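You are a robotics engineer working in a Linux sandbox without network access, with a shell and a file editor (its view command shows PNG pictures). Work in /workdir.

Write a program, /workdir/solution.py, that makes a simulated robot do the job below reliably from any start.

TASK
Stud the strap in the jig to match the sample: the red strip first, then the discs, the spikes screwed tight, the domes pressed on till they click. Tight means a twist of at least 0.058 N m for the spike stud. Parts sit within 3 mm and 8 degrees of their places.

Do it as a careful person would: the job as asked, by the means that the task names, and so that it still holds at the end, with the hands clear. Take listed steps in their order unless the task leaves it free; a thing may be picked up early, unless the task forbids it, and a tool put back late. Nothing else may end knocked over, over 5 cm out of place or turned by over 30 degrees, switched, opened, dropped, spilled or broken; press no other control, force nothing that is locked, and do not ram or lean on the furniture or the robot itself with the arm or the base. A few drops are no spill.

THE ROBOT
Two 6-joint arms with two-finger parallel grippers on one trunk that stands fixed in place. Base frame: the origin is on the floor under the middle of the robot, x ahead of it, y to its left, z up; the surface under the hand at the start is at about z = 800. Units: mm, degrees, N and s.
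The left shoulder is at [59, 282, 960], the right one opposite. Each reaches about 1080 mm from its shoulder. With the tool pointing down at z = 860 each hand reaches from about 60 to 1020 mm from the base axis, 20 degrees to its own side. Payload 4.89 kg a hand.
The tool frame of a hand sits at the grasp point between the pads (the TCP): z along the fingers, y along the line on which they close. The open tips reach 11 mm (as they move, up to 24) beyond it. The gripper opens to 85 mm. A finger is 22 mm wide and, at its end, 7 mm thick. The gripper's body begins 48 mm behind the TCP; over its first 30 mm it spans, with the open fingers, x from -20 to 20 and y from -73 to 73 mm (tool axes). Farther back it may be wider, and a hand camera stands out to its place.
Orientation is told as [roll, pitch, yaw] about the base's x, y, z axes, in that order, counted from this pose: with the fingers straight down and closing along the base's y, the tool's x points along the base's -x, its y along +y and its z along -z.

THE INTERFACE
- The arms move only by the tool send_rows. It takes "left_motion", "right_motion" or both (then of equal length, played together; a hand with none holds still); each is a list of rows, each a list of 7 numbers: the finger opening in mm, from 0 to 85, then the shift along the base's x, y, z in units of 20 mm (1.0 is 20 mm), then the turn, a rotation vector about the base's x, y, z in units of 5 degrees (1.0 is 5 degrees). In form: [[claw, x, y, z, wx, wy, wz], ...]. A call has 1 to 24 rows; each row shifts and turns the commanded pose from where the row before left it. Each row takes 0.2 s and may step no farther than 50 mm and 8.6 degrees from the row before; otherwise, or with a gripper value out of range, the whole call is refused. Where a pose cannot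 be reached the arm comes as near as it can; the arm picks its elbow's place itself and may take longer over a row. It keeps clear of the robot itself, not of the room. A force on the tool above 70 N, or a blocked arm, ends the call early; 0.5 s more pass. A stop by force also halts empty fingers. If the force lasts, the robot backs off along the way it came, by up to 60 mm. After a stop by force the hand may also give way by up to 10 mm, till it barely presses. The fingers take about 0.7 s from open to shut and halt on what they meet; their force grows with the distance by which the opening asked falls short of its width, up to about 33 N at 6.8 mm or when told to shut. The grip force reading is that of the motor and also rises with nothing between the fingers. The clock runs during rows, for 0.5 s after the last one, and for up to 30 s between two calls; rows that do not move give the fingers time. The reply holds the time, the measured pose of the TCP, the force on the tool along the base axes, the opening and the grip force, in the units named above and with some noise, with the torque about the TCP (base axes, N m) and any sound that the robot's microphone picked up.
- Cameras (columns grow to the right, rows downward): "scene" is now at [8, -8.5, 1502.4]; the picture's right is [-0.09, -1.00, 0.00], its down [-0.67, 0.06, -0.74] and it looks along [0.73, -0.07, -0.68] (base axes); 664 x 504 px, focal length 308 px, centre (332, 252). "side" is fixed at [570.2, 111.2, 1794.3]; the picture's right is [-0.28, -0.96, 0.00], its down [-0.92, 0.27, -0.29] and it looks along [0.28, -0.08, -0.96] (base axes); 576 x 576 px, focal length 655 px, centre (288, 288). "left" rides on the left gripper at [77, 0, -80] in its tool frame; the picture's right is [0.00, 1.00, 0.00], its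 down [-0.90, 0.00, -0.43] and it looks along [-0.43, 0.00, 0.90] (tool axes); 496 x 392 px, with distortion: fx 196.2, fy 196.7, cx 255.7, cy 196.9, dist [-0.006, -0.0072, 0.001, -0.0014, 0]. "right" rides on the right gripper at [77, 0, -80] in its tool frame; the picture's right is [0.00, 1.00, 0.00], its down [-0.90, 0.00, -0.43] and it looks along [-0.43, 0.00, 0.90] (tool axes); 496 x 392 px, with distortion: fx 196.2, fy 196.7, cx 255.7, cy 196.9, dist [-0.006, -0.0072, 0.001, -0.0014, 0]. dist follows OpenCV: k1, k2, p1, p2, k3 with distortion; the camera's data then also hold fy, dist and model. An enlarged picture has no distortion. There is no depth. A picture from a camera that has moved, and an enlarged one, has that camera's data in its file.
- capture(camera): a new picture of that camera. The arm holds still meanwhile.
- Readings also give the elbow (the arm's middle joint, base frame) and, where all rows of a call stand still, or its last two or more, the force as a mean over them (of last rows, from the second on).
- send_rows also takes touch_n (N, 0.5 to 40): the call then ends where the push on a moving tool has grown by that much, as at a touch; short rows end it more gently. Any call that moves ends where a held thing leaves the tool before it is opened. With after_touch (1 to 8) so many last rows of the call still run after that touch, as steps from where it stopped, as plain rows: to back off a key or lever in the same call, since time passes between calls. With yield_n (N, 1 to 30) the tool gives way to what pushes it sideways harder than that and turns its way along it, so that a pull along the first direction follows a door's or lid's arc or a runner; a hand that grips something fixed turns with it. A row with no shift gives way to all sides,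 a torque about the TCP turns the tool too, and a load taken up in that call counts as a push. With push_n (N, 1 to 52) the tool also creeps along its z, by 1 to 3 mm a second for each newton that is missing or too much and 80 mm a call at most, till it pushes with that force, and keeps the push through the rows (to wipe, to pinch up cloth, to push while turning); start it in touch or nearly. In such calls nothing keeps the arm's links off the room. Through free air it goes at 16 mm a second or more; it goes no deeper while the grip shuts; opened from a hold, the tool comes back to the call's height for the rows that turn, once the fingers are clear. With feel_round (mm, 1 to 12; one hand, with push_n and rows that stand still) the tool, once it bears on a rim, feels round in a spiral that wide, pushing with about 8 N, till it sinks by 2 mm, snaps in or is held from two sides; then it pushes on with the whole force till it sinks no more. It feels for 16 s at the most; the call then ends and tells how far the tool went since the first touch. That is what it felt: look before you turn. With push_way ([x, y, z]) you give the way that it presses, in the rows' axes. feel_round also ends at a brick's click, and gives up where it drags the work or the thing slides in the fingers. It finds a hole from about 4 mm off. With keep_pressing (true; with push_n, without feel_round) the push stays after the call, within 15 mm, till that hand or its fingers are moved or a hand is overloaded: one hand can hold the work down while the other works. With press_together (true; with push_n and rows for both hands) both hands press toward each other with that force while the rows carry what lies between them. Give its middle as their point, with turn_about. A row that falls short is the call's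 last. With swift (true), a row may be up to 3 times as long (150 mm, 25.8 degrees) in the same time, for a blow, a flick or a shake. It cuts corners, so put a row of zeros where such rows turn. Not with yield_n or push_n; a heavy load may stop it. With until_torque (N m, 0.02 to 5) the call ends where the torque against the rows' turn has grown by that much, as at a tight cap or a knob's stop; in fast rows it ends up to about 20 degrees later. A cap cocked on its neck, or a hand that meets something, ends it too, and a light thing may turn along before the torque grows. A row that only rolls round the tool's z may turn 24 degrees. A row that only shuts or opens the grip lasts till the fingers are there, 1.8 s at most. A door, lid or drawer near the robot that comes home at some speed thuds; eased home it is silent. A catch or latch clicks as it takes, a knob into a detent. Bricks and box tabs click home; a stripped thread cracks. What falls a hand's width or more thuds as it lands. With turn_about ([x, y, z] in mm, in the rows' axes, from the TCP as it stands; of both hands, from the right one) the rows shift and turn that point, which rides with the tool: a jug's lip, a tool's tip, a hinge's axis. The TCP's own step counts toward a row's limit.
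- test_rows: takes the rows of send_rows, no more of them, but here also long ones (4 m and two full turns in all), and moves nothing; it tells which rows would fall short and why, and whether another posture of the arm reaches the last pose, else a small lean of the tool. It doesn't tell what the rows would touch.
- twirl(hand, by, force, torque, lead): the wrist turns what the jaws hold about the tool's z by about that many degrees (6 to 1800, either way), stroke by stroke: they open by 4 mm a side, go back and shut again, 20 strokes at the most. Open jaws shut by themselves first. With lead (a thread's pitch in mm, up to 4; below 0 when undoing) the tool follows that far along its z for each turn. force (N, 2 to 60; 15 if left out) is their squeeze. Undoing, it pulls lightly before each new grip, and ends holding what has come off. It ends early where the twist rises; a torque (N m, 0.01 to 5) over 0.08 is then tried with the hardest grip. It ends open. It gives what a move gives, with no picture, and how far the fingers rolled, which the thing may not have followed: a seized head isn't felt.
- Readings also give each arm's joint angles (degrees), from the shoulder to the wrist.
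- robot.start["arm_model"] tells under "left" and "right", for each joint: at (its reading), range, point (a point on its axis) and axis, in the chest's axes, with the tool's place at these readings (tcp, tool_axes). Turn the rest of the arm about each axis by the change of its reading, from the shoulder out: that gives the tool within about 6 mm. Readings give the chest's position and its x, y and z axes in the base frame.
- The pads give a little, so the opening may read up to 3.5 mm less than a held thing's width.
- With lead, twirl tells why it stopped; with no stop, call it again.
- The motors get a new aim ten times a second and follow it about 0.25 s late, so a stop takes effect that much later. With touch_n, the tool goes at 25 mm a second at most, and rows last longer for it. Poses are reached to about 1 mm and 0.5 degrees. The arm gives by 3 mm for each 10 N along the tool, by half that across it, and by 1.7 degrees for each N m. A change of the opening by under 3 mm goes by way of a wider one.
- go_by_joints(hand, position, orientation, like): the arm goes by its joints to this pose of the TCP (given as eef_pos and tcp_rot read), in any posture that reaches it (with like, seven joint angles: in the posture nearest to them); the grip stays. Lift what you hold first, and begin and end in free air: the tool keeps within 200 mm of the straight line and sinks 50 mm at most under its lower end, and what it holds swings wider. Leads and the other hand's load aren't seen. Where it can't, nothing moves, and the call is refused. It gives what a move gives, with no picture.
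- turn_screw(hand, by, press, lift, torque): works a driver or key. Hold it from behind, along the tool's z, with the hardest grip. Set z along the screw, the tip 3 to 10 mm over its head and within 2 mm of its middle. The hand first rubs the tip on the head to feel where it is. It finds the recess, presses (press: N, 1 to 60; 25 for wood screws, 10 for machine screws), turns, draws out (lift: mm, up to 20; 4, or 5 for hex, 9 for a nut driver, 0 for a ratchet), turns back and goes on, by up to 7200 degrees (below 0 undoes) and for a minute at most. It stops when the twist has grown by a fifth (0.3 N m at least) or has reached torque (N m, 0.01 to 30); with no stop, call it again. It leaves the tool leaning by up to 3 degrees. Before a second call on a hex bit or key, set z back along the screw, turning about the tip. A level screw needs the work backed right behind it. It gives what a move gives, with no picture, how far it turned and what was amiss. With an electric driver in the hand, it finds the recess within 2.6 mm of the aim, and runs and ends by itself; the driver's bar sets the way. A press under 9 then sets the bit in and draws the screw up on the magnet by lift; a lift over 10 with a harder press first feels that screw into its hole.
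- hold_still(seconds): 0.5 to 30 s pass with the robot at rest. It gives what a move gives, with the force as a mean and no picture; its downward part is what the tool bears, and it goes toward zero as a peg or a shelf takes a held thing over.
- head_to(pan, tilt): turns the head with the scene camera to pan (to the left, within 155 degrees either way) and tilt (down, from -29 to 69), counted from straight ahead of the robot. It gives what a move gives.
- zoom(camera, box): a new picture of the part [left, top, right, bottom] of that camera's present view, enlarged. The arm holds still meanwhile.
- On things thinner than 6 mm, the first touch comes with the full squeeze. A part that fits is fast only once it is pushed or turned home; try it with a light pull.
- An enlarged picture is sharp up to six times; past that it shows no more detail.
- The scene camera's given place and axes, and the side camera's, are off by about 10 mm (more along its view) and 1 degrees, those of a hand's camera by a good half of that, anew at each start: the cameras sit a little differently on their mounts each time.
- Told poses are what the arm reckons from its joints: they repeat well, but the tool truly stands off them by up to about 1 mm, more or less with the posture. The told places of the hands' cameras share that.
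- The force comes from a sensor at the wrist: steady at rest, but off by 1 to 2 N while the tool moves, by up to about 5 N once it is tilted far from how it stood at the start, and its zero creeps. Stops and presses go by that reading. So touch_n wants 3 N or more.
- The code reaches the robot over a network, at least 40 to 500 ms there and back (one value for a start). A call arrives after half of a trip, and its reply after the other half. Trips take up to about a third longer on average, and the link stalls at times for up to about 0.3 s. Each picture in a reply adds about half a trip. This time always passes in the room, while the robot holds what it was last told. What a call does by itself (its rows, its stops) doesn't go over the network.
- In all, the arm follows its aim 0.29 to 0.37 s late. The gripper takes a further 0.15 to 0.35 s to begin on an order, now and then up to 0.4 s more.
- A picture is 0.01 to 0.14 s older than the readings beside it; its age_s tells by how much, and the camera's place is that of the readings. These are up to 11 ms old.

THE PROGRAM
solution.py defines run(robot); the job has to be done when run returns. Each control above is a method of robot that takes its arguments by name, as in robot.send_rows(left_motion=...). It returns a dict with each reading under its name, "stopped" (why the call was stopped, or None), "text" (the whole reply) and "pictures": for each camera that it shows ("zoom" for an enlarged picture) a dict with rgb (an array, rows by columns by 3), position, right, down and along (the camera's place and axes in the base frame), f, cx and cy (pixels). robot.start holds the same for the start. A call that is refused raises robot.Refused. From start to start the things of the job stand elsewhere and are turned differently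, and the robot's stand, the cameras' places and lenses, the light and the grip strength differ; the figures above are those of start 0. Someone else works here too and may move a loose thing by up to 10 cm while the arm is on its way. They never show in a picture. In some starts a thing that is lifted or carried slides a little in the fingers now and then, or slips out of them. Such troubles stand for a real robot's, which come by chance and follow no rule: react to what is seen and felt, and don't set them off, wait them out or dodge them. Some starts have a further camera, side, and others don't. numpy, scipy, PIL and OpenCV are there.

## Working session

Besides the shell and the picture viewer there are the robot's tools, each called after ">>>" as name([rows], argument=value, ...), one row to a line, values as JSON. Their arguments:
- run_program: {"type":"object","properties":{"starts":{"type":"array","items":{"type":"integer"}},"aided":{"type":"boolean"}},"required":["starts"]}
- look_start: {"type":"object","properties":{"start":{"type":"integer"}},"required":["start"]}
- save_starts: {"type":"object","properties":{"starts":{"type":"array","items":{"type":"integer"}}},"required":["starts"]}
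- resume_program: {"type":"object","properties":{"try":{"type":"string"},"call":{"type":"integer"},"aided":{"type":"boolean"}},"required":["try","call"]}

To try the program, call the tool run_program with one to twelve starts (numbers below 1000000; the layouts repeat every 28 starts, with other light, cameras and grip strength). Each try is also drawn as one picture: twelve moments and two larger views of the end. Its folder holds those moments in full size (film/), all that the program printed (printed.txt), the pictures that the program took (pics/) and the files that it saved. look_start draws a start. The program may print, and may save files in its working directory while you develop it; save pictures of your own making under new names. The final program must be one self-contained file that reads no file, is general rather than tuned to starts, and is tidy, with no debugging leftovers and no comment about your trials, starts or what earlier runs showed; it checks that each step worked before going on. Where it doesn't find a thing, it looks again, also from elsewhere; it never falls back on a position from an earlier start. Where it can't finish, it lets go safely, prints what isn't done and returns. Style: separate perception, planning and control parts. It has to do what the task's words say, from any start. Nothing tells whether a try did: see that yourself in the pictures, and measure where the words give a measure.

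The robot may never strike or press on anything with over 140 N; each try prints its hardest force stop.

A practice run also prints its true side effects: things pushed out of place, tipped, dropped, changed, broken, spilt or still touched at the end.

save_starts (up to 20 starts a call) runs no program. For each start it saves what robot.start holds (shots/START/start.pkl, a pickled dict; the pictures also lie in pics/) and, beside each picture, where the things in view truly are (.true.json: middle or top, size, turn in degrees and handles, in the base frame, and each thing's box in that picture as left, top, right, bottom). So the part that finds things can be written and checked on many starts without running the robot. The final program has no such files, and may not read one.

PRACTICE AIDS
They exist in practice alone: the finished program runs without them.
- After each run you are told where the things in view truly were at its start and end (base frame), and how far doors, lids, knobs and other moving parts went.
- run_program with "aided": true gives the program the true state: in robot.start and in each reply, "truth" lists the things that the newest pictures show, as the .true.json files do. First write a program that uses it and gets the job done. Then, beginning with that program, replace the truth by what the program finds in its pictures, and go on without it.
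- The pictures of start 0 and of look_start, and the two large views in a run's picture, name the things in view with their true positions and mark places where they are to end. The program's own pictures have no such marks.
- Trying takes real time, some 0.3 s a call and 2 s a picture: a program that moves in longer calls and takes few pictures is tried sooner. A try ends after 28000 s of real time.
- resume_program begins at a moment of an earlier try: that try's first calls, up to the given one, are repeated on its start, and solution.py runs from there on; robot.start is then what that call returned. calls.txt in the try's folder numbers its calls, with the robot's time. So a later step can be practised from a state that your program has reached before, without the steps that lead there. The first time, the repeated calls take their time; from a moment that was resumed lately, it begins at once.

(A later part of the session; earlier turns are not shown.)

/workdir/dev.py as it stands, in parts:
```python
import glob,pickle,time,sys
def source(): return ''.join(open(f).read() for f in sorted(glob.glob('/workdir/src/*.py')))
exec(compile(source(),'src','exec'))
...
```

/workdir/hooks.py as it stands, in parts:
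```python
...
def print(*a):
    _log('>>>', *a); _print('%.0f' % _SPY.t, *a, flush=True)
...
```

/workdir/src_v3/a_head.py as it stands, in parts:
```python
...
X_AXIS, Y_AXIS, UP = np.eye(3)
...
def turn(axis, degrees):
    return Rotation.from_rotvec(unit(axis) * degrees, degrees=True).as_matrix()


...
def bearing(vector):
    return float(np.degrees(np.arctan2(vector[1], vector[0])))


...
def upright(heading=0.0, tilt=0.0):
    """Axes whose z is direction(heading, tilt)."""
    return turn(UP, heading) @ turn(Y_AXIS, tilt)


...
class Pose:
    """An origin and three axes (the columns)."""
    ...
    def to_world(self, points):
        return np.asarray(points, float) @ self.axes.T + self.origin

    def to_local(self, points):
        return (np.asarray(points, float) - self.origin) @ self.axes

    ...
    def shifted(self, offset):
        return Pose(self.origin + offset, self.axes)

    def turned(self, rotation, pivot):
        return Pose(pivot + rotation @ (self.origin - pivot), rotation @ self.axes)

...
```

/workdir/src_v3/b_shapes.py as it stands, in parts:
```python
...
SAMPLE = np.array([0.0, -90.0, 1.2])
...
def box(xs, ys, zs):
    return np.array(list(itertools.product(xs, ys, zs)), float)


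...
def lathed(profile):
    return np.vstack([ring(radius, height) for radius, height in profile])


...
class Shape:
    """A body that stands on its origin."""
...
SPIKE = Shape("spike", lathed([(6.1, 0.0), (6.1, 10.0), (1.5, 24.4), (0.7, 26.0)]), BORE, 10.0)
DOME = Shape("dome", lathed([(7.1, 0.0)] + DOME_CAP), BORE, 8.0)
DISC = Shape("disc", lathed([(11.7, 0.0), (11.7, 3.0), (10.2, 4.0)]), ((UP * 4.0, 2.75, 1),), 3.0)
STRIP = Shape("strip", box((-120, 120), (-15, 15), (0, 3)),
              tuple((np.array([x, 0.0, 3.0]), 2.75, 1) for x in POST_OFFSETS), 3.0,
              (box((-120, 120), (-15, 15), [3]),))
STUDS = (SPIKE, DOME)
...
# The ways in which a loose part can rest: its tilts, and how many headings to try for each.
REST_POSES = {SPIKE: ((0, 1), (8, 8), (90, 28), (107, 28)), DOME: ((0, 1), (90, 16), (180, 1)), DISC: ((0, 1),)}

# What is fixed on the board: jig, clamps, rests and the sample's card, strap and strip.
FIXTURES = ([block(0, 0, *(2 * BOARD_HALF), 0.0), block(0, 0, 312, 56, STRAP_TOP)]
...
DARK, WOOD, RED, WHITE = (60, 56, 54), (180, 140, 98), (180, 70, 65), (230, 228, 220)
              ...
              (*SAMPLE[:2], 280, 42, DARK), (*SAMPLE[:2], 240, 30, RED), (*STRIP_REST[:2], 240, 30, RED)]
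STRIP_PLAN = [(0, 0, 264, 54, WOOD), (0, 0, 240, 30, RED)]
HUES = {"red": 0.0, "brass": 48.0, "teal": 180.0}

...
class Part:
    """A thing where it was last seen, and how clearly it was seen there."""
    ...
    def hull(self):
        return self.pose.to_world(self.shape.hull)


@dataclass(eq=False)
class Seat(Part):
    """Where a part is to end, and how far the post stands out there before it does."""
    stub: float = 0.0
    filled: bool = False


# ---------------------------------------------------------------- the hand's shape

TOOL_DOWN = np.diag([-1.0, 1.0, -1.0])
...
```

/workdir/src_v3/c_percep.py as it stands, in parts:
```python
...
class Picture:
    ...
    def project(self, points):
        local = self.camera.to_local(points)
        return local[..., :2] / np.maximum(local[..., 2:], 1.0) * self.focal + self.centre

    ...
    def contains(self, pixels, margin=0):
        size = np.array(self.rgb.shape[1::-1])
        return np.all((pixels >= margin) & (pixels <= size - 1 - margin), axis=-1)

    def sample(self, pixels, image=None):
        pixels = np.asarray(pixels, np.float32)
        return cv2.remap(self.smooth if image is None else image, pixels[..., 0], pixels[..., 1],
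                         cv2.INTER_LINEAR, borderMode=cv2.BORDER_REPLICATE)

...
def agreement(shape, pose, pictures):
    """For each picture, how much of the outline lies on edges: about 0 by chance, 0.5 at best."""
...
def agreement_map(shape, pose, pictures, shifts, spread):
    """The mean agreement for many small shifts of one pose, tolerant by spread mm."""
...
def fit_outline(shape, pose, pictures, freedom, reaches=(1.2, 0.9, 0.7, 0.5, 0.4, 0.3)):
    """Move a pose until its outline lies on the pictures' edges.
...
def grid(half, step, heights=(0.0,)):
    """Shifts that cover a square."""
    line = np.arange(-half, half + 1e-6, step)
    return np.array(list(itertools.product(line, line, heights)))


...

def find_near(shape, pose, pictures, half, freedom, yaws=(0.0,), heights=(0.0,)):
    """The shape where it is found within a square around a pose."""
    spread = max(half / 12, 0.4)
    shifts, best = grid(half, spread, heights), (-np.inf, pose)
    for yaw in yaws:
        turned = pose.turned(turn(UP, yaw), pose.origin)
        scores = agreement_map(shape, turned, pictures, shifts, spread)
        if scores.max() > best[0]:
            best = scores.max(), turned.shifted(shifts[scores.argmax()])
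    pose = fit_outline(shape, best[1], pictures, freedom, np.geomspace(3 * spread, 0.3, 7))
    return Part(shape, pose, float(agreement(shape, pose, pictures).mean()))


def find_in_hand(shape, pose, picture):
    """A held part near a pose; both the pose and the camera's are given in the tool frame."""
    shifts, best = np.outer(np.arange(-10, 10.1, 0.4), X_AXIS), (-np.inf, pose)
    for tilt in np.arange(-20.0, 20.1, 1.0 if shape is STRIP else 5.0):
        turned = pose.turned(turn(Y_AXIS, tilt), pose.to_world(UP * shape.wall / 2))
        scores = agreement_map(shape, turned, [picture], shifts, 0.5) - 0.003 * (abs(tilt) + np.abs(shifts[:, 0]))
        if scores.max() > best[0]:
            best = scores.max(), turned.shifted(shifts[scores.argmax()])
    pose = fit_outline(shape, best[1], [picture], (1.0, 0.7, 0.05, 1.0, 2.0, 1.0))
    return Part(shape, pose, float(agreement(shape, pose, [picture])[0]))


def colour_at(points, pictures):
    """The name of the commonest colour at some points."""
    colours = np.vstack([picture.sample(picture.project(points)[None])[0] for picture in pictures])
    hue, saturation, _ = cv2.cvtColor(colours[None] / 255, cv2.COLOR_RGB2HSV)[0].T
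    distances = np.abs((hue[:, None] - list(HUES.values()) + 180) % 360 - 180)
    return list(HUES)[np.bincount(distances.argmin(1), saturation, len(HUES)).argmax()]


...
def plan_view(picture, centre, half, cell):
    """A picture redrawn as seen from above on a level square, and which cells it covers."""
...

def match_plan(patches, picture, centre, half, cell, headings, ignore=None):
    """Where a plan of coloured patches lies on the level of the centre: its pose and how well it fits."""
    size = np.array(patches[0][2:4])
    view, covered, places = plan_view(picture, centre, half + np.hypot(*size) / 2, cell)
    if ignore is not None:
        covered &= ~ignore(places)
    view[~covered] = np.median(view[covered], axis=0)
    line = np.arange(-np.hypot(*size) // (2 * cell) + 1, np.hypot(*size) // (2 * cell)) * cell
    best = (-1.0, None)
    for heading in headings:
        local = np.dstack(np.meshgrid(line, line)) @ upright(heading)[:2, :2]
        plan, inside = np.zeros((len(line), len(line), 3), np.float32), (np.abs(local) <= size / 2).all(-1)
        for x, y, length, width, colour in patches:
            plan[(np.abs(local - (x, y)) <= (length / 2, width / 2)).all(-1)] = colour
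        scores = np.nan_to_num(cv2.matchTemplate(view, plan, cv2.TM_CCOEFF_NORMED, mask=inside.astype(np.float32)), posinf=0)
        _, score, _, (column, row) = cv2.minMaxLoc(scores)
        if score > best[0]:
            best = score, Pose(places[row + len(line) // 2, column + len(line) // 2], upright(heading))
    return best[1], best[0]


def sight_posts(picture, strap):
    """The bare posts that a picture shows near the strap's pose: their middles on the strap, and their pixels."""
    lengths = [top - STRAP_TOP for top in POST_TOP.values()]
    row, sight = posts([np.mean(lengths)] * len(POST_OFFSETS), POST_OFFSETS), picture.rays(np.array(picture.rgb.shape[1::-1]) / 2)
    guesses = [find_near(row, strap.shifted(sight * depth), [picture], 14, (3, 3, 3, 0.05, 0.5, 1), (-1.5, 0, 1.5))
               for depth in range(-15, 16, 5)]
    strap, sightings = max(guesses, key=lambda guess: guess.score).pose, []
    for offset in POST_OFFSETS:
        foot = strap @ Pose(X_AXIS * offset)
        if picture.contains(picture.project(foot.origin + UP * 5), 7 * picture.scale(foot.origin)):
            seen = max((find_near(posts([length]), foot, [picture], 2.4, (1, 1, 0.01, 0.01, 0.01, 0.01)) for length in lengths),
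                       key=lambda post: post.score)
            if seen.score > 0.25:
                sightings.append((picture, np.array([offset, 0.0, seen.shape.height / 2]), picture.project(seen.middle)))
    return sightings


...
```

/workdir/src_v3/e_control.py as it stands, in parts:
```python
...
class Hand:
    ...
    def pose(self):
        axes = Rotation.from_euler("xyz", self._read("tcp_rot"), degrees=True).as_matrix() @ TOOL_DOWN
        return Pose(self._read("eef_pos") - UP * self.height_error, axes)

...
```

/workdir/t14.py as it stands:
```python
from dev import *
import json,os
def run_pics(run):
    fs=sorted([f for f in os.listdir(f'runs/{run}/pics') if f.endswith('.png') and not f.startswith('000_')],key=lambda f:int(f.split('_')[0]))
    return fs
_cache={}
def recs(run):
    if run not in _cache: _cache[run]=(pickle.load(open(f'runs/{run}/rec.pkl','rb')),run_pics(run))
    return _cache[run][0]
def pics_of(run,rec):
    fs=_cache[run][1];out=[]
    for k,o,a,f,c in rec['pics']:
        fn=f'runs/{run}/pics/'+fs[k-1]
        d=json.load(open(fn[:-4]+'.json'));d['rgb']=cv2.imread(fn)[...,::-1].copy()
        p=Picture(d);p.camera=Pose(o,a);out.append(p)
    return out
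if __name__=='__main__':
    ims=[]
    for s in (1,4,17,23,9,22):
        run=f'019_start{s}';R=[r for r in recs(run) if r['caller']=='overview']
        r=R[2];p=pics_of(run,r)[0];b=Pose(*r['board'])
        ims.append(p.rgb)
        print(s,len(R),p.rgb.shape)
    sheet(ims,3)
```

```bash
cd /workdir; python3 - <<'E'
import re
def sub(f,a,b,n=1):
    s=open(f).read(); assert s.count(a)>=1,(f,a); assert n!=1 or s.count(a)==1,(f,a,s.count(a)); open(f,'w').write(s.replace(a,b))
def cut(f,a,b,new=''):
    s=open(f).read(); i=s.index(a); j=s.index(b,i) if b else len(s); open(f,'w').write(s[:i]+new+s[j:])
B,C,D,E_,F=['src/'+n for n in ('b_shapes.py','c_percep.py','d_plan.py','e_control.py','f_job.py')]
# ---- shapes
sub(B,'''DISC = Shape("disc", lathed([(11.7, 0.0), (11.7, 3.0), (10.2, 4.0)]), ((UP * 4.0, 2.75, 1),), 3.0)''',
 '''DISC = Shape("disc", lathed([(11.7, 0.0), (11.7, 2.7), (10.4, 4.0)]), ((UP * 4.0, 2.75, 1), (UP * 4.0, 10.4, 1)), 2.7)''')
sub(B,'''REST_POSES = {SPIKE: ((0, 1), (8, 8), (90, 28), (107, 28)), DOME: ((0, 1), (90, 16), (180, 1)), DISC: ((0, 1),)}''',
'''REST_POSES = {SPIKE: ((0, 1), (8, 8), (90, 28), (107, 28)),
              DOME: ((0, 1), (90, 16), (180, 1)),
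              DISC: ((0, 1), (17, 8), (31, 12))}''')
sub(B,'''STRIP_PLAN = [(0, 0, 264, 54, WOOD), (0, 0, 240, 30, RED)]\n''','')
sub(B,'''        return self.pose.to_world(self.shape.hull)
''','''        return self.pose.to_world(self.shape.hull)

    @property
    def lying(self):
        """Whether it is a stud that is not on its foot."""
        return self.shape in STUDS and self.pose.tilt > 30.0

    @property
    def propped(self):
        """Whether it is a flat part with one side up on something."""
        return self.shape not in STUDS and self.pose.tilt > 8.0
''')
# ---- perception
cut(C,'def find_in_hand','def colour_at','''def redness(colours):
    return np.log((colours[..., 0] + 10.0) / (colours[..., 1] + 10.0))


def ends_show(strip, pictures):
    """Whether the red stops at both ends of the strip, which it does not if the pose is one hole off."""
    def red_at(x):
        points = strip.pose.to_world(box([x], np.linspace(-9, 9, 5), [STRIP.height]))
        seen = [(picture, picture.project(points)[None]) for picture in pictures]
        values = [np.median(redness(picture.sample(pixels))) for picture, pixels in seen if picture.contains(pixels).all()]
        return np.median(values) if values else np.nan

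    return all(red_at(114.0 * end) - red_at(126.0 * end) > 0.12 for end in (-1, 1))


def fit_strip(pose, pictures):
    """The strip near a pose, level or propped up along one side."""
    sightings = []
    for roll in (0, 14, -14, 28, -28):
        rolled = Pose(pose.origin, upright(bearing(pose.axes[:, 0])) @ turn(X_AXIS, roll))
        sightings.append(find_near(STRIP, rolled, pictures, 15, (4, 4, 4, 6, 6, 2), np.arange(-2.4, 2.5, 0.8), np.arange(-16, 13, 4)))
        if sightings[-1].score > 0.48:
            break
    return max(sightings, key=lambda strip: strip.score)


''')
sub(C,'def match_plan(patches, picture, centre, half, cell, headings, ignore=None):','def match_plan(patches, picture, centre, half, cell, headings):')
sub(C,'''    if ignore is not None:
        covered &= ~ignore(places)
''','')
sub(C,'''def sight_posts(''','''def spot_strip(picture, centre, half, ignore):
    """Where on the level of the centre a bar of the strip's size is reddest against its surroundings."""
    cell = 3.0
    view, covered, places = plan_view(picture, centre, half, cell)
    red, covered = redness(view), covered & ~ignore(places)
    red[~covered] = np.median(red[covered])
    line, best = np.arange(-46, 47) * cell, (-np.inf, None)
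    for heading in np.arange(0.0, 180.0, 1.5):
        local = np.abs(np.dstack(np.meshgrid(line, line)) @ upright(heading)[:2, :2])
        inside, bordered = (np.clip((size - local) / cell + 0.5, 0, 1).prod(-1) for size in ((120, 15), (132, 24)))
        border = bordered - inside
        _, score, _, (column, row) = cv2.minMaxLoc(cv2.filter2D(red, -1, inside / inside.sum() - border / border.sum()))
        if score > best[0]:
            best = score, Pose(places[row, column], upright(heading))
    return Part(STRIP, best[1], best[0])


def sight_posts(''')
E
cat > t19.py <<'E'
from t14 import *
import t14
np.random.seed(0)
for s in (1,2,3,4,5,6,9,11,17,22,23,25):
    run=f'019_start{s}';R=recs(run)
    O=[r for r in R if r['caller']=='overview'][2:]
    out=[]
    for r in O[:4]:
        b=Pose(*r['board']);p=pics_of(run,r)[0]
        f=spot_strip(p,b.origin+UP*8,330,lambda pl:(np.abs(b.to_local(pl)-SAMPLE)[...,:2]<(135,24)).all(-1))
        T=[t for t in r['truth'] if 'red leather' in t['name']]
        out.append('%.2f %s %.0f|%s'%(f.score,b.to_local(f.pose.origin)[:2].round(),bearing(b.axes.T@f.pose.axes[:,0])%180,T and b.to_local(T[0]['centre'])[:2].round()))
    print(s,'  '.join(out))
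    for r in [r for r in R if r['width']==150 and r['caller'] in('look_closely','inspect')][:3]:
        b=Pose(*r['board']);P=pics_of(run,r);tg=r['targets']
        g=Pose(np.append(tg.mean(0)[:2],b.origin[2]+8),upright(bearing(tg[1]-tg[0])))
        t0=time.time();f=fit_strip(g,P)
        T=[t for t in r['truth'] if 'red leather' in t['name']]
        off=[ends_show(Part(STRIP,f.pose@Pose(X_AXIS*k)),P) for k in (0,-34,34)]
        print('    ',r['caller'][:4],b.to_local(g.origin)[:2].round(),'%.2f'%f.score,b.to_local(f.middle).round(1),'t%.1f'%f.pose.tilt,T and (f.middle-T[0]['centre']).round(1),off,'%.1fs'%(time.time()-t0))
    t14._cache.pop(run)
E
python3 t19.py
```

```text
1 0.29 [ 0. 81.] 180|[ 0. 80.]  0.31 [ 0. 81.] 180|[ 0. 80.]  0.28 [ 0. 81.] 180|[ 0. 80.]  0.28 [ 0. 81.] 180|[ 0. 80.]
     look [ 15. -79.] 0.35 [  1.  -61.    7.3] t26.3 [-141.    -1.2   -2.5] [False, False, False] 2.5s
     look [ 15. -79.] 0.33 [  4.8 -61.3   7.8] t26.3 [-141.4   -4.9   -2. ] [False, False, False] 2.5s
     look [ 15. -79.] 0.35 [ -0.7 -61.2   7.7] t26.4 [-141.2    0.5   -2.2] [False, False, False] 2.5s
2 0.39 [ 3. 81.] 0|[ 1. 79.]
     look [13. 79.] 0.61 [-0.  80.   9.2] t0.2 [-0.6 -0.8 -0.2] [True, False, False] 0.6s
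     look [-0. 80.] 0.60 [-5.7 80.   9.3] t0.1 [-0.6 -0.3 -0.1] [True, False, False] 0.6s
     insp [-0. -0.] 0.32 [0.2 0.2 6.3] t8.8 [ 0.1 -0.5  0.9] [True, False, False] 1.6s
3 0.38 [ 3. 78.] 180|[ 1. 79.]
     look [41. 79.] 0.50 [34.  80.   9.1] t0.3 [-1.1 33.2 -0.4] [False, False, False] 0.6s
     insp [-0.  0.] 0.31 [-0.6  0.2  7. ] t4.1 [-1.2 33.6 -1.5] [False, False, False] 1.7s
     look [-1.  0.] 0.30 [-0.5 -0.1  7.2] t6.6 [-1.  33.8 -1.2] [False, False, False] 2.6s
4 0.31 [-0. 81.] 0|[-1. 80.]  0.30 [-0. 81.] 0|[-1. 80.]  0.30 [-0. 81.] 0|[-1. 80.]  0.31 [-0. 81.] 0|[-1. 80.]
     look [ 15. -79.] 0.32 [  4.9 -61.6   7.5] t24.8 [-141.4   -5.7   -2. ] [False, False, False] 2.4s
     look [ 15. -79.] 0.32 [  5.  -61.2   7. ] t25.2 [-141.    -5.8   -2.6] [False, False, False] 2.4s
     look [ 15. -79.] 0.32 [ -0.4 -61.5   7.3] t25.3 [-141.3   -0.4   -2.3] [False, False, False] 2.5s
5 0.40 [ 0. 81.] 180|[-0. 81.]
     look [17. 83.] 0.61 [ 0.  79.9  9.1] t0.2 [ 0.6  0.2 -0.5] [True, False, False] 0.6s
     look [ 0. 80.] 0.61 [-15.4  79.4   9.3] t0.1 [ 1.1  0.8 -0.3] [True, False, False] 0.6s
     look [ 0. 80.] 0.60 [-15.2  78.8   9.3] t0.1 [ 0.8 -0.1 -0.3] [True, False, False] 0.6s
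6 0.35 [ 0. 81.] 180|[ 0. 80.]  0.33 [ 0. 81.] 180|[ 1. 80.]  0.37 [ 0. 81.] 180|[ 1. 80.]
     look [19.  1.] 0.16 [  4.  -14.8   8. ] t36.1 [-94.8  -3.3  -2.3] [False, False, False] 2.5s
     look [ 15. -79.] 0.36 [  3.8 -60.3   5.5] t24.8 [-140.5   -3.    -4.8] [False, False, False] 2.5s
     look [15. 77.] 0.59 [-0.1 80.1  9.5] t0.1 [-0.1  0.9 -0.7] [True, False, False] 0.6s
9 0.34 [ 3. 81.] 180|[ 0. 80.]  0.29 [ 0. 81.] 180|[ 0. 80.]  0.29 [ 0. 81.] 180|[ 0. 80.]  0.34 [-0. 81.] 0|[-1. 81.]
     look [23. -3.] 0.24 [ 35.3 -16.8  -7.5] t34.9 [-96.9 -35.3 -16.4] [False, False, False] 2.4s
     look [ 15. -79.] 0.36 [ 26.8 -60.7   6.8] t25.8 [-140.9  -26.9   -2.1] [False, False, False] 2.4s
     look [ 14. -78.] 0.37 [  1.2 -60.4   5.9] t26.1 [-140.9   -2.2   -2.9] [False, False, False] 2.5s
11 0.36 [ 3. 81.] 0|[ 0. 80.]
     look [ 6. 74.] 0.57 [-0.1 80.3  9.2] t0.2 [ 0.  -0.5 -0.3] [True, False, False] 0.6s
     insp [0. 0.] 0.30 [-0.2  0.4  6.1] t8.5 [ 0.1 -0.2  0.6] [True, False, False] 1.8s
17 0.38 [ 3. 78.] 0|[ 1. 79.]  0.45 [-6. 12.] 0|[-4. 12.]
     look [13. 79.] 0.56 [-0.2 80.   9. ] t0.2 [-0.7 -0.6 -0.2] [True, False, False] 0.6s
     look [ 0. 80.] 0.56 [-15.3  80.    9.2] t0.3 [-0.8 -0.8 -0.1] [True, False, False] 0.6s
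22 0.35 [-0. 81.] 0|[-1. 79.]  0.34 [-0. 81.] 0|[ 0. 80.]  0.32 [ 0. 81.] 180|[ 0. 80.]
     look [19. -2.] 0.21 [ 4.7 -6.9 -2.4] t12.5 [-87.   -4.3 -10.9] [False, False, False] 2.6s
     look [ 15. -79.] 0.37 [  3.6 -60.8   6.8] t26.0 [-141.    -3.2   -1.7] [False, False, False] 2.6s
     look [ 6. 72.] 0.59 [-0.5 80.   9.4] t0.0 [ 0.7 -0.2  0.9] [True, False, False] 0.6s
23 0.40 [-0. 81.] 0|[ 1. 80.]  0.34 [-0. 81.] 0|[ 1. 81.]
     look [13. 79.] 0.58 [-0.1 80.1  9.3] t0.2 [-0.4 -0.9 -0.2] [True, False, False] 0.6s
     look [-15. -81.] 0.31 [  0.7 -90.2   6.5] t0.6 [170.8  -0.3  -3. ] [False, False, False] 2.7s
     look [ 0. 80.] 0.29 [13.6 78.7 19.3] t7.3 [ 1.  13.7  9.8] [False, False, False] 2.5s
25 0.42 [ 0. 81.] 180|[-1. 80.]
     look [ 3. 77.] 0.55 [ 0.1 80.   8.9] t0.2 [ 0.1 -1.  -0.8] [True, False, False] 0.6s
     insp [ 0. -0.] 0.33 [0.3 0.  8.2] t15.2 [ 0.1 -1.2  2.5] [True, False, False] 1.6s
```

```bash
cd /workdir; cat > ed.py <<'E'
def sub(f,a,b,n=1):
    s=open(f).read(); assert s.count(a)>=1,(f,a); assert n!=1 or s.count(a)==1,(f,a,s.count(a)); open(f,'w').write(s.replace(a,b))
def cut(f,a,b,new=''):
    s=open(f).read(); i=s.index(a); j=s.index(b,i) if b else len(s); open(f,'w').write(s[:i]+new+s[j:])
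A,B,C,D,E_,F=['/workdir/src/'+n for n in ('a_head.py','b_shapes.py','c_percep.py','d_plan.py','e_control.py','f_job.py')]
E
python3 - <<'E'
from ed import *
cut(C,'def find_near','def redness','''def likeliest(shape, poses, pictures, half, heights):
    """The best of some poses, each shifted all over a square, and how far apart the shifts were."""
    spread = max(half / 12, 0.4)
    shifts = grid(half, spread, heights)
    scores = np.array([agreement_map(shape, pose, pictures, shifts, spread) for pose in poses])
    best, shift = np.unravel_index(scores.argmax(), scores.shape)
    return poses[best].shifted(shifts[shift]), spread


def yawed(pose, angles):
    return [pose.turned(turn(UP, angle), pose.origin) for angle in angles]


def find_near(shape, pose, pictures, half, freedom, yaws=(0.0,), heights=(0.0,)):
    """The shape where it is found within a square around a pose."""
    pose, spread = likeliest(shape, yawed(pose, yaws), pictures, half, heights)
    pose = fit_outline(shape, pose, pictures, freedom, np.geomspace(3 * spread, 0.3, 7))
    return Part(shape, pose, float(agreement(shape, pose, pictures).mean()))


''')
cut(C,'def fit_strip','def colour_at','''def fit_strip(pose, pictures):
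    """The strip near a pose, level or propped up along one side."""
    sightings = []
    for roll in (0, 12, -12, 24, -24, 36, -36):
        rolled = Pose(pose.origin, upright(bearing(pose.axes[:, 0])) @ turn(X_AXIS, roll))
        rough = likeliest(STRIP, yawed(rolled, np.arange(-2.4, 2.5, 0.8)), pictures, 15, np.arange(-16, 13, 4))[0]
        sightings.append(find_near(STRIP, rough, pictures, 6, (2, 2, 3, 4, 4, 1), (-0.4, 0, 0.4), (-4, -2, 0, 2, 4)))
        if sightings[-1].score > 0.48:
            break
    return max(sightings, key=lambda strip: strip.score)


''')
E
cat > t19.py <<'E'
from t14 import *
import t14
for s in (2,3,11,17,22,23,25):
    run=f'019_start{s}';R=recs(run)
    L=[r for r in R if r['width']==150 and r['caller'] in('look_closely','inspect') and abs(Pose(*r['board']).to_local(r['targets'].mean(0))[1]+79)>5][:3]
    if s==17: L=[r for r in R if r['caller']=='locate_row'][2:4]
    for r in L:
        b=Pose(*r['board']);P=pics_of(run,r);tg=r['targets']
        g=Pose(np.append(tg.mean(0)[:2],b.origin[2]+8),upright(bearing(tg[1]-tg[0])))
        if s==17: g=b@Pose(np.array([-6,12,8.]))
        t0=time.time();f=fit_strip(g,P)
        T=[t for t in r['truth'] if 'red leather' in t['name']]
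        off=[ends_show(Part(STRIP,f.pose@Pose(X_AXIS*k)),P) for k in (0,-34,34)]
        print(s,r['caller'][:6],b.to_local(g.origin)[:2].round(),'%.2f'%f.score,b.to_local(f.middle).round(1),'t%.1f'%f.pose.tilt,T and ((f.middle-T[0]['centre']).round(1),T[0]['tilt']),off,'%.1fs'%(time.time()-t0))
    t14._cache.pop(run)
E
python3 t19.py
```

```text
2 look_c [13. 79.] 0.61 [-0.  80.   9.2] t0.2 (array([-0.6, -0.8, -0.2]), 0) [True, False, False] 0.7s
2 look_c [-0. 80.] 0.60 [-5.7 80.   9.3] t0.1 (array([-0.6, -0.3, -0.1]), 0) [True, False, False] 0.7s
2 inspec [-0. -0.] 0.45 [0.  0.5 4.8] t0.2 (array([-0.1, -0.7, -0.7]), 0) [True, False, False] 3.0s
3 look_c [41. 79.] 0.50 [34.  80.   9.1] t0.3 (array([-1.1, 33.2, -0.4]), 0) [False, False, False] 0.7s
3 inspec [-0.  0.] 0.32 [-0.6  0.2  6.2] t1.3 (array([-1.2, 33.6, -2.3]), 1) [False, False, False] 3.3s
3 look_c [-1.  0.] 0.32 [-0.6  0.   6.1] t1.4 (array([-1.1, 33.7, -2.3]), 1) [False, False, False] 4.8s
11 look_c [ 6. 74.] 0.57 [-0.1 80.3  9.2] t0.2 (array([ 0. , -0.5, -0.3]), 0) [True, False, False] 0.7s
11 inspec [0. 0.] 0.43 [-0.3  0.   5. ] t0.1 (array([-0.3, -0.1, -0.5]), 0) [True, False, False] 3.3s
17 locate [-6. 12.] 0.52 [-4.8 12.2 11.3] t25.6 (array([ 0.1, -0.4, -0.9]), 26) [False, False, False] 3.5s
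17 locate [-6. 12.] 0.55 [-4.8 12.9 11.3] t25.9 (array([-0.6, -0.5, -1. ]), 26) [True, False, False] 3.3s
22 look_c [19. -2.] 0.22 [ 3.8 -6.2  0.5] t1.0 (array([-86.3,  -3.4,  -7.9]), 0) [False, False, False] 4.7s
22 look_c [ 6. 72.] 0.59 [-0.5 80.   9.4] t0.0 (array([ 0.7, -0.2,  0.9]), 0) [True, False, False] 0.7s
22 inspec [ 0. -0.] 0.46 [0.3 0.2 4.8] t0.4 (array([0.9, 0.3, 0.3]), 0) [True, False, False] 3.0s
23 look_c [13. 79.] 0.58 [-0.1 80.1  9.3] t0.2 (array([-0.4, -0.9, -0.2]), 0) [True, False, False] 0.7s
23 look_c [ 0. 80.] 0.34 [13.  78.9 17.8] t0.2 (array([ 0.8, 13.1,  8.3]), 0) [True, False, False] 4.6s
23 look_c [-7. 78.] 0.27 [-19.8  78.8  18. ] t0.4 (array([  0.9, -19.8,   8.6]), 0) [False, False, False] 4.5s
25 look_c [ 3. 77.] 0.55 [ 0.1 80.   8.9] t0.2 (array([ 0.1, -1. , -0.8]), 0) [True, False, False] 0.8s
25 inspec [ 0. -0.] 0.43 [0.2 0.  4.8] t0.7 (array([ 0.1, -1.1, -0.9]), 0) [True, False, False] 3.2s
```

```bash
cd /workdir && ls && wc -l src/*.py && cat build.sh ed.py hooks.py
```

```text
__pycache__
all_truth.txt
an1.py
ba0.py
build.sh
data
dev.py
ed.py
hooks.py
kin0.py
lib0.py
lib1.py
lib2.py
mont.py
pics
prep.py
runs
shots
solution.py
src
src_old
src_v2
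src_v3
start0
t1.py
t10.py
t11.py
t12.py
t13.py
t14.py
t15.py
t16.py
t17.py
t18.py
t19.py
t2.py
t3.py
t4.py
t5.py
t6.py
t7.py
t8.py
t9.py
v
x_cal.py
x_short.py
  104 src/a_head.py
  172 src/b_shapes.py
  381 src/c_percep.py
  430 src/d_plan.py
  201 src/e_control.py
  510 src/f_job.py
 1798 total
#!/bin/bash
# build.sh [extra.py ...] : development build; build.sh final : the plain program
cd /workdir
if [ "$1" = final ]; then cat src/*.py > solution.py; else cat src/*.py hooks.py "$@" > solution.py; fi
python3 -c "import ast;ast.parse(open('solution.py').read())" && python3 -c "import solution"
def sub(f,a,b,n=1):
    s=open(f).read(); assert s.count(a)>=1,(f,a); assert n!=1 or s.count(a)==1,(f,a,s.count(a)); open(f,'w').write(s.replace(a,b))
def cut(f,a,b,new=''):
    s=open(f).read(); i=s.index(a); j=s.index(b,i) if b else len(s); open(f,'w').write(s[:i]+new+s[j:])
A,B,C,D,E_,F=['/workdir/src/'+n for n in ('a_head.py','b_shapes.py','c_percep.py','d_plan.py','e_control.py','f_job.py')]


# ================================================================ development only
import time as _time, traceback as _tb, pickle as _pk
np.set_printoptions(precision=2, suppress=True, linewidth=200)
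_T0 = _time.time()
class _Spy:
    def __init__(s, r):
        s._r = r; s.start = r.start; s.Refused = r.Refused; s.truth = {}; s.last_truth = []; s.t = 0; s.npic = 0; s.calls = 0
    def __getattr__(s, n):
        f = getattr(s._r, n)
        def g(**k):
            r = f(**k); s.calls += 1
            if 't' in r: s.t = r['t']
            if r.get('pictures'):
                s.npic += 1
                T = r.get('truth') or []; s.last_truth = T if isinstance(T, list) else T['things']
            st = r.get('stopped') or ''
            if (st and 'changed by as much' not in st and 'torque grew' not in st) or r.get('heard'):
                _log('      !', st[:200], r.get('heard') or '')
            return r
        return g
_SPY = None; _JOB = None; _REC = []
_print = print
def _log(*a):
    with open('log.txt', 'a') as f: _print('[%4.0f|%4.0f|c%d]' % (_SPY.t, _time.time() - _T0, _SPY.calls), *a, file=f)
def print(*a):
    _log('>>>', *a); _print('%.0f' % _SPY.t, *a, flush=True)
def _truth(name, near, r=30):
    L = [t for t in _SPY.last_truth if name in t['name'] and 'board' not in t['name'] and gap(t['centre'], near) < r]
    return min(L, key=lambda t: gap(t['centre'], near), default=None)
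_NAME = {'spike': 'spike stud', 'dome': 'dome stud', 'disc': 'concho', 'strip': 'red leather'}
def _cmp(p):
    if p is None: return 'None'
    t = _truth(_NAME[p.shape.name], p.middle)
    s = '%s%s %.2f at %s tilt %.0f' % (p.shape.name, ' ' + p.colour if p.colour else '', p.score, _JOB.board.to_local(p.middle).round(1), p.pose.tilt)
    return s + (' err %s true tilt %s' % ((p.middle - t['centre']).round(1), t.get('tilt')) if t else ' NO TRUTH')
def _hs(h): return 'g%.1f/%.0f F%s' % (h.opening, h._read('grip_force'), h._read('force'))
def _wrap(cls, name, before=None, after=None):
    f = getattr(cls, name)
    def g(self, *a, **k):
        if before: before(self, *a, **k)
        r = f(self, *a, **k)
        if after: after(self, r, *a, **k)
        return r
    setattr(cls, name, g)
def _rec(kind, pics, **k):
    _REC.append(dict(kind=kind, board=(_JOB.board.origin, _JOB.board.axes), truth=_SPY.last_truth, pics=[(p.index, p.camera.origin, p.camera.axes, p.focal, p.centre) for p in pics], **k))
    _pk.dump(_REC, open('rec.pkl', 'wb'))
def _pose(p): return p.origin, p.axes
_wrap(Hand, 'look', after=lambda s, r, *a: setattr(r, 'index', _SPY.npic))
_wrap(Scout, 'views', after=lambda s, r, targets, width, *a, **k: _rec('views', r, targets=np.array(targets), width=width, caller=_tb.extract_stack()[-3].name))
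_wrap(Scout, 'calibrate', after=lambda s, r, a: _log('cal', s.hand.side, s.hand.mount_error.origin, turn_between(np.eye(3), s.hand.mount_error.axes), 'board', s.board.origin, 'herr %.2f' % s.hand.height_error))
_wrap(Scout, 'feel_strap', after=lambda s, r, strap: _log('  seen', strap.origin, '%.2f' % bearing(strap.axes[:, 0]), 'felt %.2f' % r))
_fm = fit_mount
def fit_mount(si, st):
    r = _fm(si, st)
    if _tb.extract_stack()[-2].name == 'calibrate': _log('  mount', len(si), 'miss %.2f %.2f' % (r[2].mean(), r[2].max()), r[1].origin, '%.2f' % bearing(r[1].axes[:, 0]), 'true', (_truth('waist strap', st.origin, 50) or {}).get('centre'))
    return r
_wrap(Scout, 'read_sample', after=lambda s, r, a: _log('sample', s.board.origin, [w[0].colour or '%s %.2f' % (w[0].shape.name, w[0].score) for w in [[p] for p in s.sample]]))
_wrap(Scout, 'locate_row', after=lambda s, r: _log('row', s.hand.side, s.board.origin, '%.2f' % bearing(s.board.axes[:, 0])))
_wrap(Scout, 'look_closely', after=lambda s, r, p: _log('  close', s.hand.side, 'guess %s %.2f t%.0f %s ->' % (p.shape.name, p.score, p.pose.tilt, s.board.to_local(p.middle)[:2].round()), _cmp(r)))
_wrap(Scout, 'search', before=lambda s, sh, around, most: _log('search', [x.name for x in sh], s.board.to_local(around).round(), most))
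_wrap(Scout, 'locate_post', after=lambda s, r, seat: _log('  strap', (_truth('waist strap', s.board.origin, 50) or {}).get('centre'), 'board', s.board.origin[:2]))
def _mv(s, part, pick): _log('take', s.hand.side, part.shape.name, 'lean %.0f head %.0f x %.1f hold %.1f' % (np.degrees(np.arcsin(-pick.tool.axes[2, 0])), bearing(-pick.tool.axes[:, 0]), pick.grip.pose.origin[0], pick.grip.hold))
_wrap(Job, 'take', before=_mv, after=lambda s, r, *a: _log('  taken', _hs(s.hand), s.hand.grip.pose.origin))
def _load(s, r, exp):
    g = s.grip.pose; t = _truth(_NAME[r.shape.name], r.shape.middle(s.held))
    _log('  load %.2f' % r.score, 'd', r.middle - r.shape.middle(g), turn_between(g.axes, r.pose.axes).round(1), 'true', t and ((np.array(t['centre']) - r.shape.middle(s.held)).round(1), t.get('tilt'), t.get('yaw')), _hs(s))
_wrap(Hand, 'look_at_load', after=_load)
_wrap(Job, 'put_down', before=lambda s, m: _log('put down', s.board.to_local(m.spot)[:2], 'head %.0f tilt %.0f fall %.1f' % (m.heading, m.tilt, s.hand.grip.fall(m.tilt))))
_wrap(Job, 'make_fast', before=lambda s, seat, tool: _log('  down at', s.board.to_local(seat.pose.origin)[0].round(), 'off', s.hand.pose.origin - tool.origin, turn_between(tool.axes, s.hand.pose.axes).round(1), 'lean %.1f' % (180 - tool.tilt), _hs(s.hand)), after=lambda s, r, *a: _log('  fast', r))
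_wrap(Hand, 'tug', after=lambda s, r: _log('  tug', r, _hs(s)))
_wrap(Hand, 'stroke', after=lambda s, r: _log('  stroke', r, 'roll %.0f twist %.2f' % (s.arm.roll(s.pose), s.twist), s.pose.origin, _hs(s)))
_wrap(Hand, 'tighten', after=lambda s, r: _log('  tighten %.3f' % r, 'roll %.0f' % s.arm.roll(s.pose), _hs(s)))
_fn = find_near
def find_near(shape, pose, pictures, *a, **k):
    r = _fn(shape, pose, pictures, *a, **k); who = _tb.extract_stack()[-2].name
    if who == 'inspect': _log('  inspect', _cmp(r), 'off', r.pose.origin - pose.origin, 'tilt %.1f' % r.pose.tilt)
    elif who in ('locate_row', 'locate_post', 'read_sample'): _log('  ', who, '%.2f' % r.score, r.pose.origin - pose.origin)
    return r
_run = run
_init = Job.__init__
def _ini(s, r):
    global _JOB
    _init(s, r); _JOB = s
Job.__init__ = _ini
def run(robot):
    global _SPY, _T0
    _T0 = _time.time(); _SPY = _Spy(robot)
    try: _run(_SPY)
    except Exception: print(_tb.format_exc())
    print('end', _SPY.npic, 'pictures')
```

```bash
cd /workdir && cat src/a_head.py src/b_shapes.py
```

```text
"""Stud the strap in the jig to match the sample.

Perception finds the parts by fitting their outlines to pictures of the hand
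cameras, planning picks arm poses within reach, and control moves the hands.
The job at the end of the file ties the three together and checks each step.
Units are mm, degrees and N, in the robot's base frame unless said otherwise.
"""
import itertools
from dataclasses import dataclass, field
from functools import cached_property, lru_cache

import cv2
import numpy as np
from scipy.optimize import least_squares
from scipy.spatial.transform import Rotation

X_AXIS, Y_AXIS, UP = np.eye(3)


class Setback(Exception):
    """A step did not work out; the message says how."""


# ---------------------------------------------------------------- geometry

def unit(vector):
    return np.asarray(vector, float) / np.linalg.norm(vector)


def flat(vector):
    """The horizontal part of a vector."""
    return np.array([vector[0], vector[1], 0.0])


def gap(a, b):
    """Horizontal distance between two points."""
    return float(np.hypot(a[0] - b[0], a[1] - b[1]))


def turn(axis, degrees):
    return Rotation.from_rotvec(unit(axis) * degrees, degrees=True).as_matrix()


def turn_by(rotation_vector):
    return Rotation.from_rotvec(rotation_vector, degrees=True).as_matrix()


def turn_between(start, end):
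    """Rotation vector that takes one orientation to another."""
    return Rotation.from_matrix(end @ start.T).as_rotvec(degrees=True)


def bearing(vector):
    return float(np.degrees(np.arctan2(vector[1], vector[0])))


def direction(heading, tilt=90.0):
    """Unit vector that is tilted from the vertical toward a heading."""
    h, t = np.radians([heading, tilt])
    return np.array([np.sin(t) * np.cos(h), np.sin(t) * np.sin(h), np.cos(t)])


def angle_between(a, b):
    return float(np.degrees(np.arccos(np.clip(unit(a) @ unit(b), -1, 1))))


def upright(heading=0.0, tilt=0.0):
    """Axes whose z is direction(heading, tilt)."""
    return turn(UP, heading) @ turn(Y_AXIS, tilt)


@dataclass(frozen=True, eq=False)
class Pose:
    """An origin and three axes (the columns)."""
    origin: np.ndarray
    axes: np.ndarray = field(default_factory=lambda: np.eye(3))

    @property
    def z(self):
        return self.axes[:, 2]

    @property
    def tilt(self):
        return angle_between(self.z, UP)

    def to_world(self, points):
        return np.asarray(points, float) @ self.axes.T + self.origin

    def to_local(self, points):
        return (np.asarray(points, float) - self.origin) @ self.axes

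    def inverse(self):
        return Pose(-self.origin @ self.axes, self.axes.T)

    def shifted(self, offset):
        return Pose(self.origin + offset, self.axes)

    def turned(self, rotation, pivot):
        return Pose(pivot + rotation @ (self.origin - pivot), rotation @ self.axes)

    def __matmul__(self, other):
        return Pose(self.to_world(other.origin), self.axes @ other.axes)


# ---------------------------------------------------------------- the things
# The board's frame lies on its face under the middle post: x along the strap, z up.

TABLE_HEIGHT = 800.0    # roughly; it is measured
PITCH = 34.0
POST_OFFSETS = [PITCH * k for k in range(-3, 4)]
BOARD_HALF = np.array([305.0, 118.0])
BOARD_THICKNESS = 8.7
STRAP_TOP = 4.0
REST_HEIGHT = 8.0       # of the rests that hold the strip and the discs ready
STRIP_REST = np.array([0.0, 80.0, REST_HEIGHT])
DISC_RESTS = [np.array([x, y, REST_HEIGHT]) for x in (200.0, 260.0) for y in (40.0, -35.0)]
SAMPLE = np.array([0.0, -90.0, 1.2])
STUD_AREA = np.array([-250.0, -30.0, 0.0])
THREAD_ENTRY = 1.0      # a spike sinks this far over its post before the thread takes
THREAD_PITCH = 0.7
TIGHT_TWIST = 0.058     # N m


def ring(radius, height, count=40):
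    angles = np.arange(count) * 2 * np.pi / count
    return np.column_stack([radius * np.cos(angles), radius * np.sin(angles), np.full(count, height)])


def box(xs, ys, zs):
    return np.array(list(itertools.product(xs, ys, zs)), float)


def block(x, y, length, width, height):
    return box((x - length / 2, x + length / 2), (y - width / 2, y + width / 2), (-BOARD_THICKNESS, height))


def lathed(profile):
    return np.vstack([ring(radius, height) for radius, height in profile])


@dataclass(frozen=True, eq=False)
class Shape:
    """A body that stands on its origin."""
    name: str
    hull: np.ndarray
    rims: tuple = ()    # round edges on flat faces: centre, radius, +1 on top or -1 underneath
    wall: float = 0.0   # height of the straight sides, by which it is gripped
    pieces: tuple = ()  # convex pieces whose outlines show in a picture, if not the whole hull

    @cached_property
    def height(self):
        return float(self.hull[:, 2].max())

    @cached_property
    def width(self):
        return float(np.ptp(self.hull[:, 1]))

    def middle(self, pose):
        return pose.origin + pose.z * self.height / 2

    def lowest(self, pose):
        return float(pose.to_world(self.hull)[:, 2].min())

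    def resting(self, point, axes):
        """The pose with these axes whose middle is over a point of the ground."""
        pose = Pose(point - axes[:, 2] * self.height / 2, axes)
        return pose.shifted(UP * (point[2] - self.lowest(pose)))


def posts(heights, offsets=(0.0,)):
    """Posts that stand in a row."""
    feet = [X_AXIS * offset for offset in offsets]
    pieces = tuple(foot + lathed([(2.0, 0.0), (2.0, h - 1.8), (1.05, h)]) for foot, h in zip(feet, heights))
    return Shape("post", np.vstack(pieces), tuple((foot + UP * h, 1.05, 1) for foot, h in zip(feet, heights)), 0.0, pieces)


BORE = ((np.zeros(3), 2.25, -1),)
DOME_CAP = [(7.1 * np.cos(a), 7.9 + 5.8 * np.sin(a)) for a in np.linspace(0, 1.5, 7)]
SPIKE = Shape("spike", lathed([(6.1, 0.0), (6.1, 10.0), (1.5, 24.4), (0.7, 26.0)]), BORE, 10.0)
DOME = Shape("dome", lathed([(7.1, 0.0)] + DOME_CAP), BORE, 8.0)
DISC = Shape("disc", lathed([(11.7, 0.0), (11.7, 2.7), (10.4, 4.0)]), ((UP * 4.0, 2.75, 1), (UP * 4.0, 10.4, 1)), 2.7)
STRIP = Shape("strip", box((-120, 120), (-15, 15), (0, 3)),
              tuple((np.array([x, 0.0, 3.0]), 2.75, 1) for x in POST_OFFSETS), 3.0,
              (box((-120, 120), (-15, 15), [3]),))
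STUDS = (SPIKE, DOME)
POST_TOP = {SPIKE: 16.0, DOME: 13.0}    # of the post that takes such a stud

# The ways in which a loose part can rest: its tilts, and how many headings to try for each.
REST_POSES = {SPIKE: ((0, 1), (8, 8), (90, 28), (107, 28)),
              DOME: ((0, 1), (90, 16), (180, 1)),
              DISC: ((0, 1), (17, 8), (31, 12))}

# What is fixed on the board: jig, clamps, rests and the sample's card, strap and strip.
FIXTURES = ([block(0, 0, *(2 * BOARD_HALF), 0.0), block(0, 0, 312, 56, STRAP_TOP)]
            + [block(x, 0, 26, 24, 10.0) for x in (-144, 144)]
            + [block(x, 0, 15, 56, 6.0) for x in (-149, 149)]
            + [block(x, STRIP_REST[1], 7, 25, REST_HEIGHT) for x in (-85, 85)]
            + [ring(7.0, 0.0) + rest for rest in DISC_RESTS]
            + [block(0, -80, 300, 66, SAMPLE[2]), block(*SAMPLE[:2], 280, 42, 5.2), block(*SAMPLE[:2], 240, 30, 8.2)])
# Room that is left to the tools which stand beyond the board's far end.
TOOL_CORNER = [block(470, 0, 280, 400, 70.0), block(530, 0, 160, 400, 125.0)]

# How things look from above: patches (x, y, length, width, colour), the later over the earlier.
DARK, WOOD, RED, WHITE = (60, 56, 54), (180, 140, 98), (180, 70, 65), (230, 228, 220)
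BOARD_PLAN = [(0, 0, 660, 286, DARK), (0, 0, *(2 * BOARD_HALF), WOOD), (0, 0, 290, 42, DARK), (0, -80, 300, 66, WHITE),
              (*SAMPLE[:2], 280, 42, DARK), (*SAMPLE[:2], 240, 30, RED), (*STRIP_REST[:2], 240, 30, RED)]
HUES = {"red": 0.0, "brass": 48.0, "teal": 180.0}


@dataclass(eq=False)
class Part:
    """A thing where it was last seen, and how clearly it was seen there."""
    shape: Shape
    pose: Pose
    score: float = 1.0
    colour: str = ""

    @property
    def middle(self):
        return self.shape.middle(self.pose)

    @property
    def hull(self):
        return self.pose.to_world(self.shape.hull)

    @property
    def lying(self):
        """Whether it is a stud that is not on its foot."""
        return self.shape in STUDS and self.pose.tilt > 30.0

    @property
    def propped(self):
        """Whether it is a flat part with one side up on something."""
        return self.shape not in STUDS and self.pose.tilt > 8.0


@dataclass(eq=False)
class Seat(Part):
    """Where a part is to end, and how far the post stands out there before it does."""
    stub: float = 0.0
    filled: bool = False


# ---------------------------------------------------------------- the hand's shape

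TOOL_DOWN = np.diag([-1.0, 1.0, -1.0])
PAD_HALF_WIDTH = 11.0
WIDE_OPEN = 85.0


def tool_axes(heading, lean=0.0):
    """The camera looks along the heading; a positive lean points the fingers that way too."""
    return upright(heading, -lean) @ TOOL_DOWN


def fingertip(opening):
    """How far the fingertips reach beyond the TCP."""
    return float(np.sqrt(57.0 ** 2 - (opening / 2 - 5.5) ** 2) - 32.7)


def finger_boxes(opening):
    """Ranges of x, y and z in the tool frame: pad, finger and linkage on either side."""
    half, tip = opening / 2, fingertip(opening)
    one_side = [((-11, 11), (half, half + 7.5), (tip - 38, tip)),
                ((-11, 11), (half + 7.5, half + 15), (tip - 38, tip - 14)),
                ((-20, 20), (half + 3, half + 33), (-78, tip - 36))]
    return one_side + [(xs, (-ys[1], -ys[0]), zs) for xs, ys, zs in one_side]


BODY_BOXES = [((-20, 20), (-50, 50), (-78, -48)),        # palm
              ((-38, 38), (-38, 38), (-200, -78)),       # motor and flange
              ((-58, -36), (-20, 20), (-130, -82)),      # box on its back
              ((62, 100), (-16, 16), (-112, -74)),       # camera
              ((-50, 50), (-50, 50), (-300, -200))]      # wrist
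```

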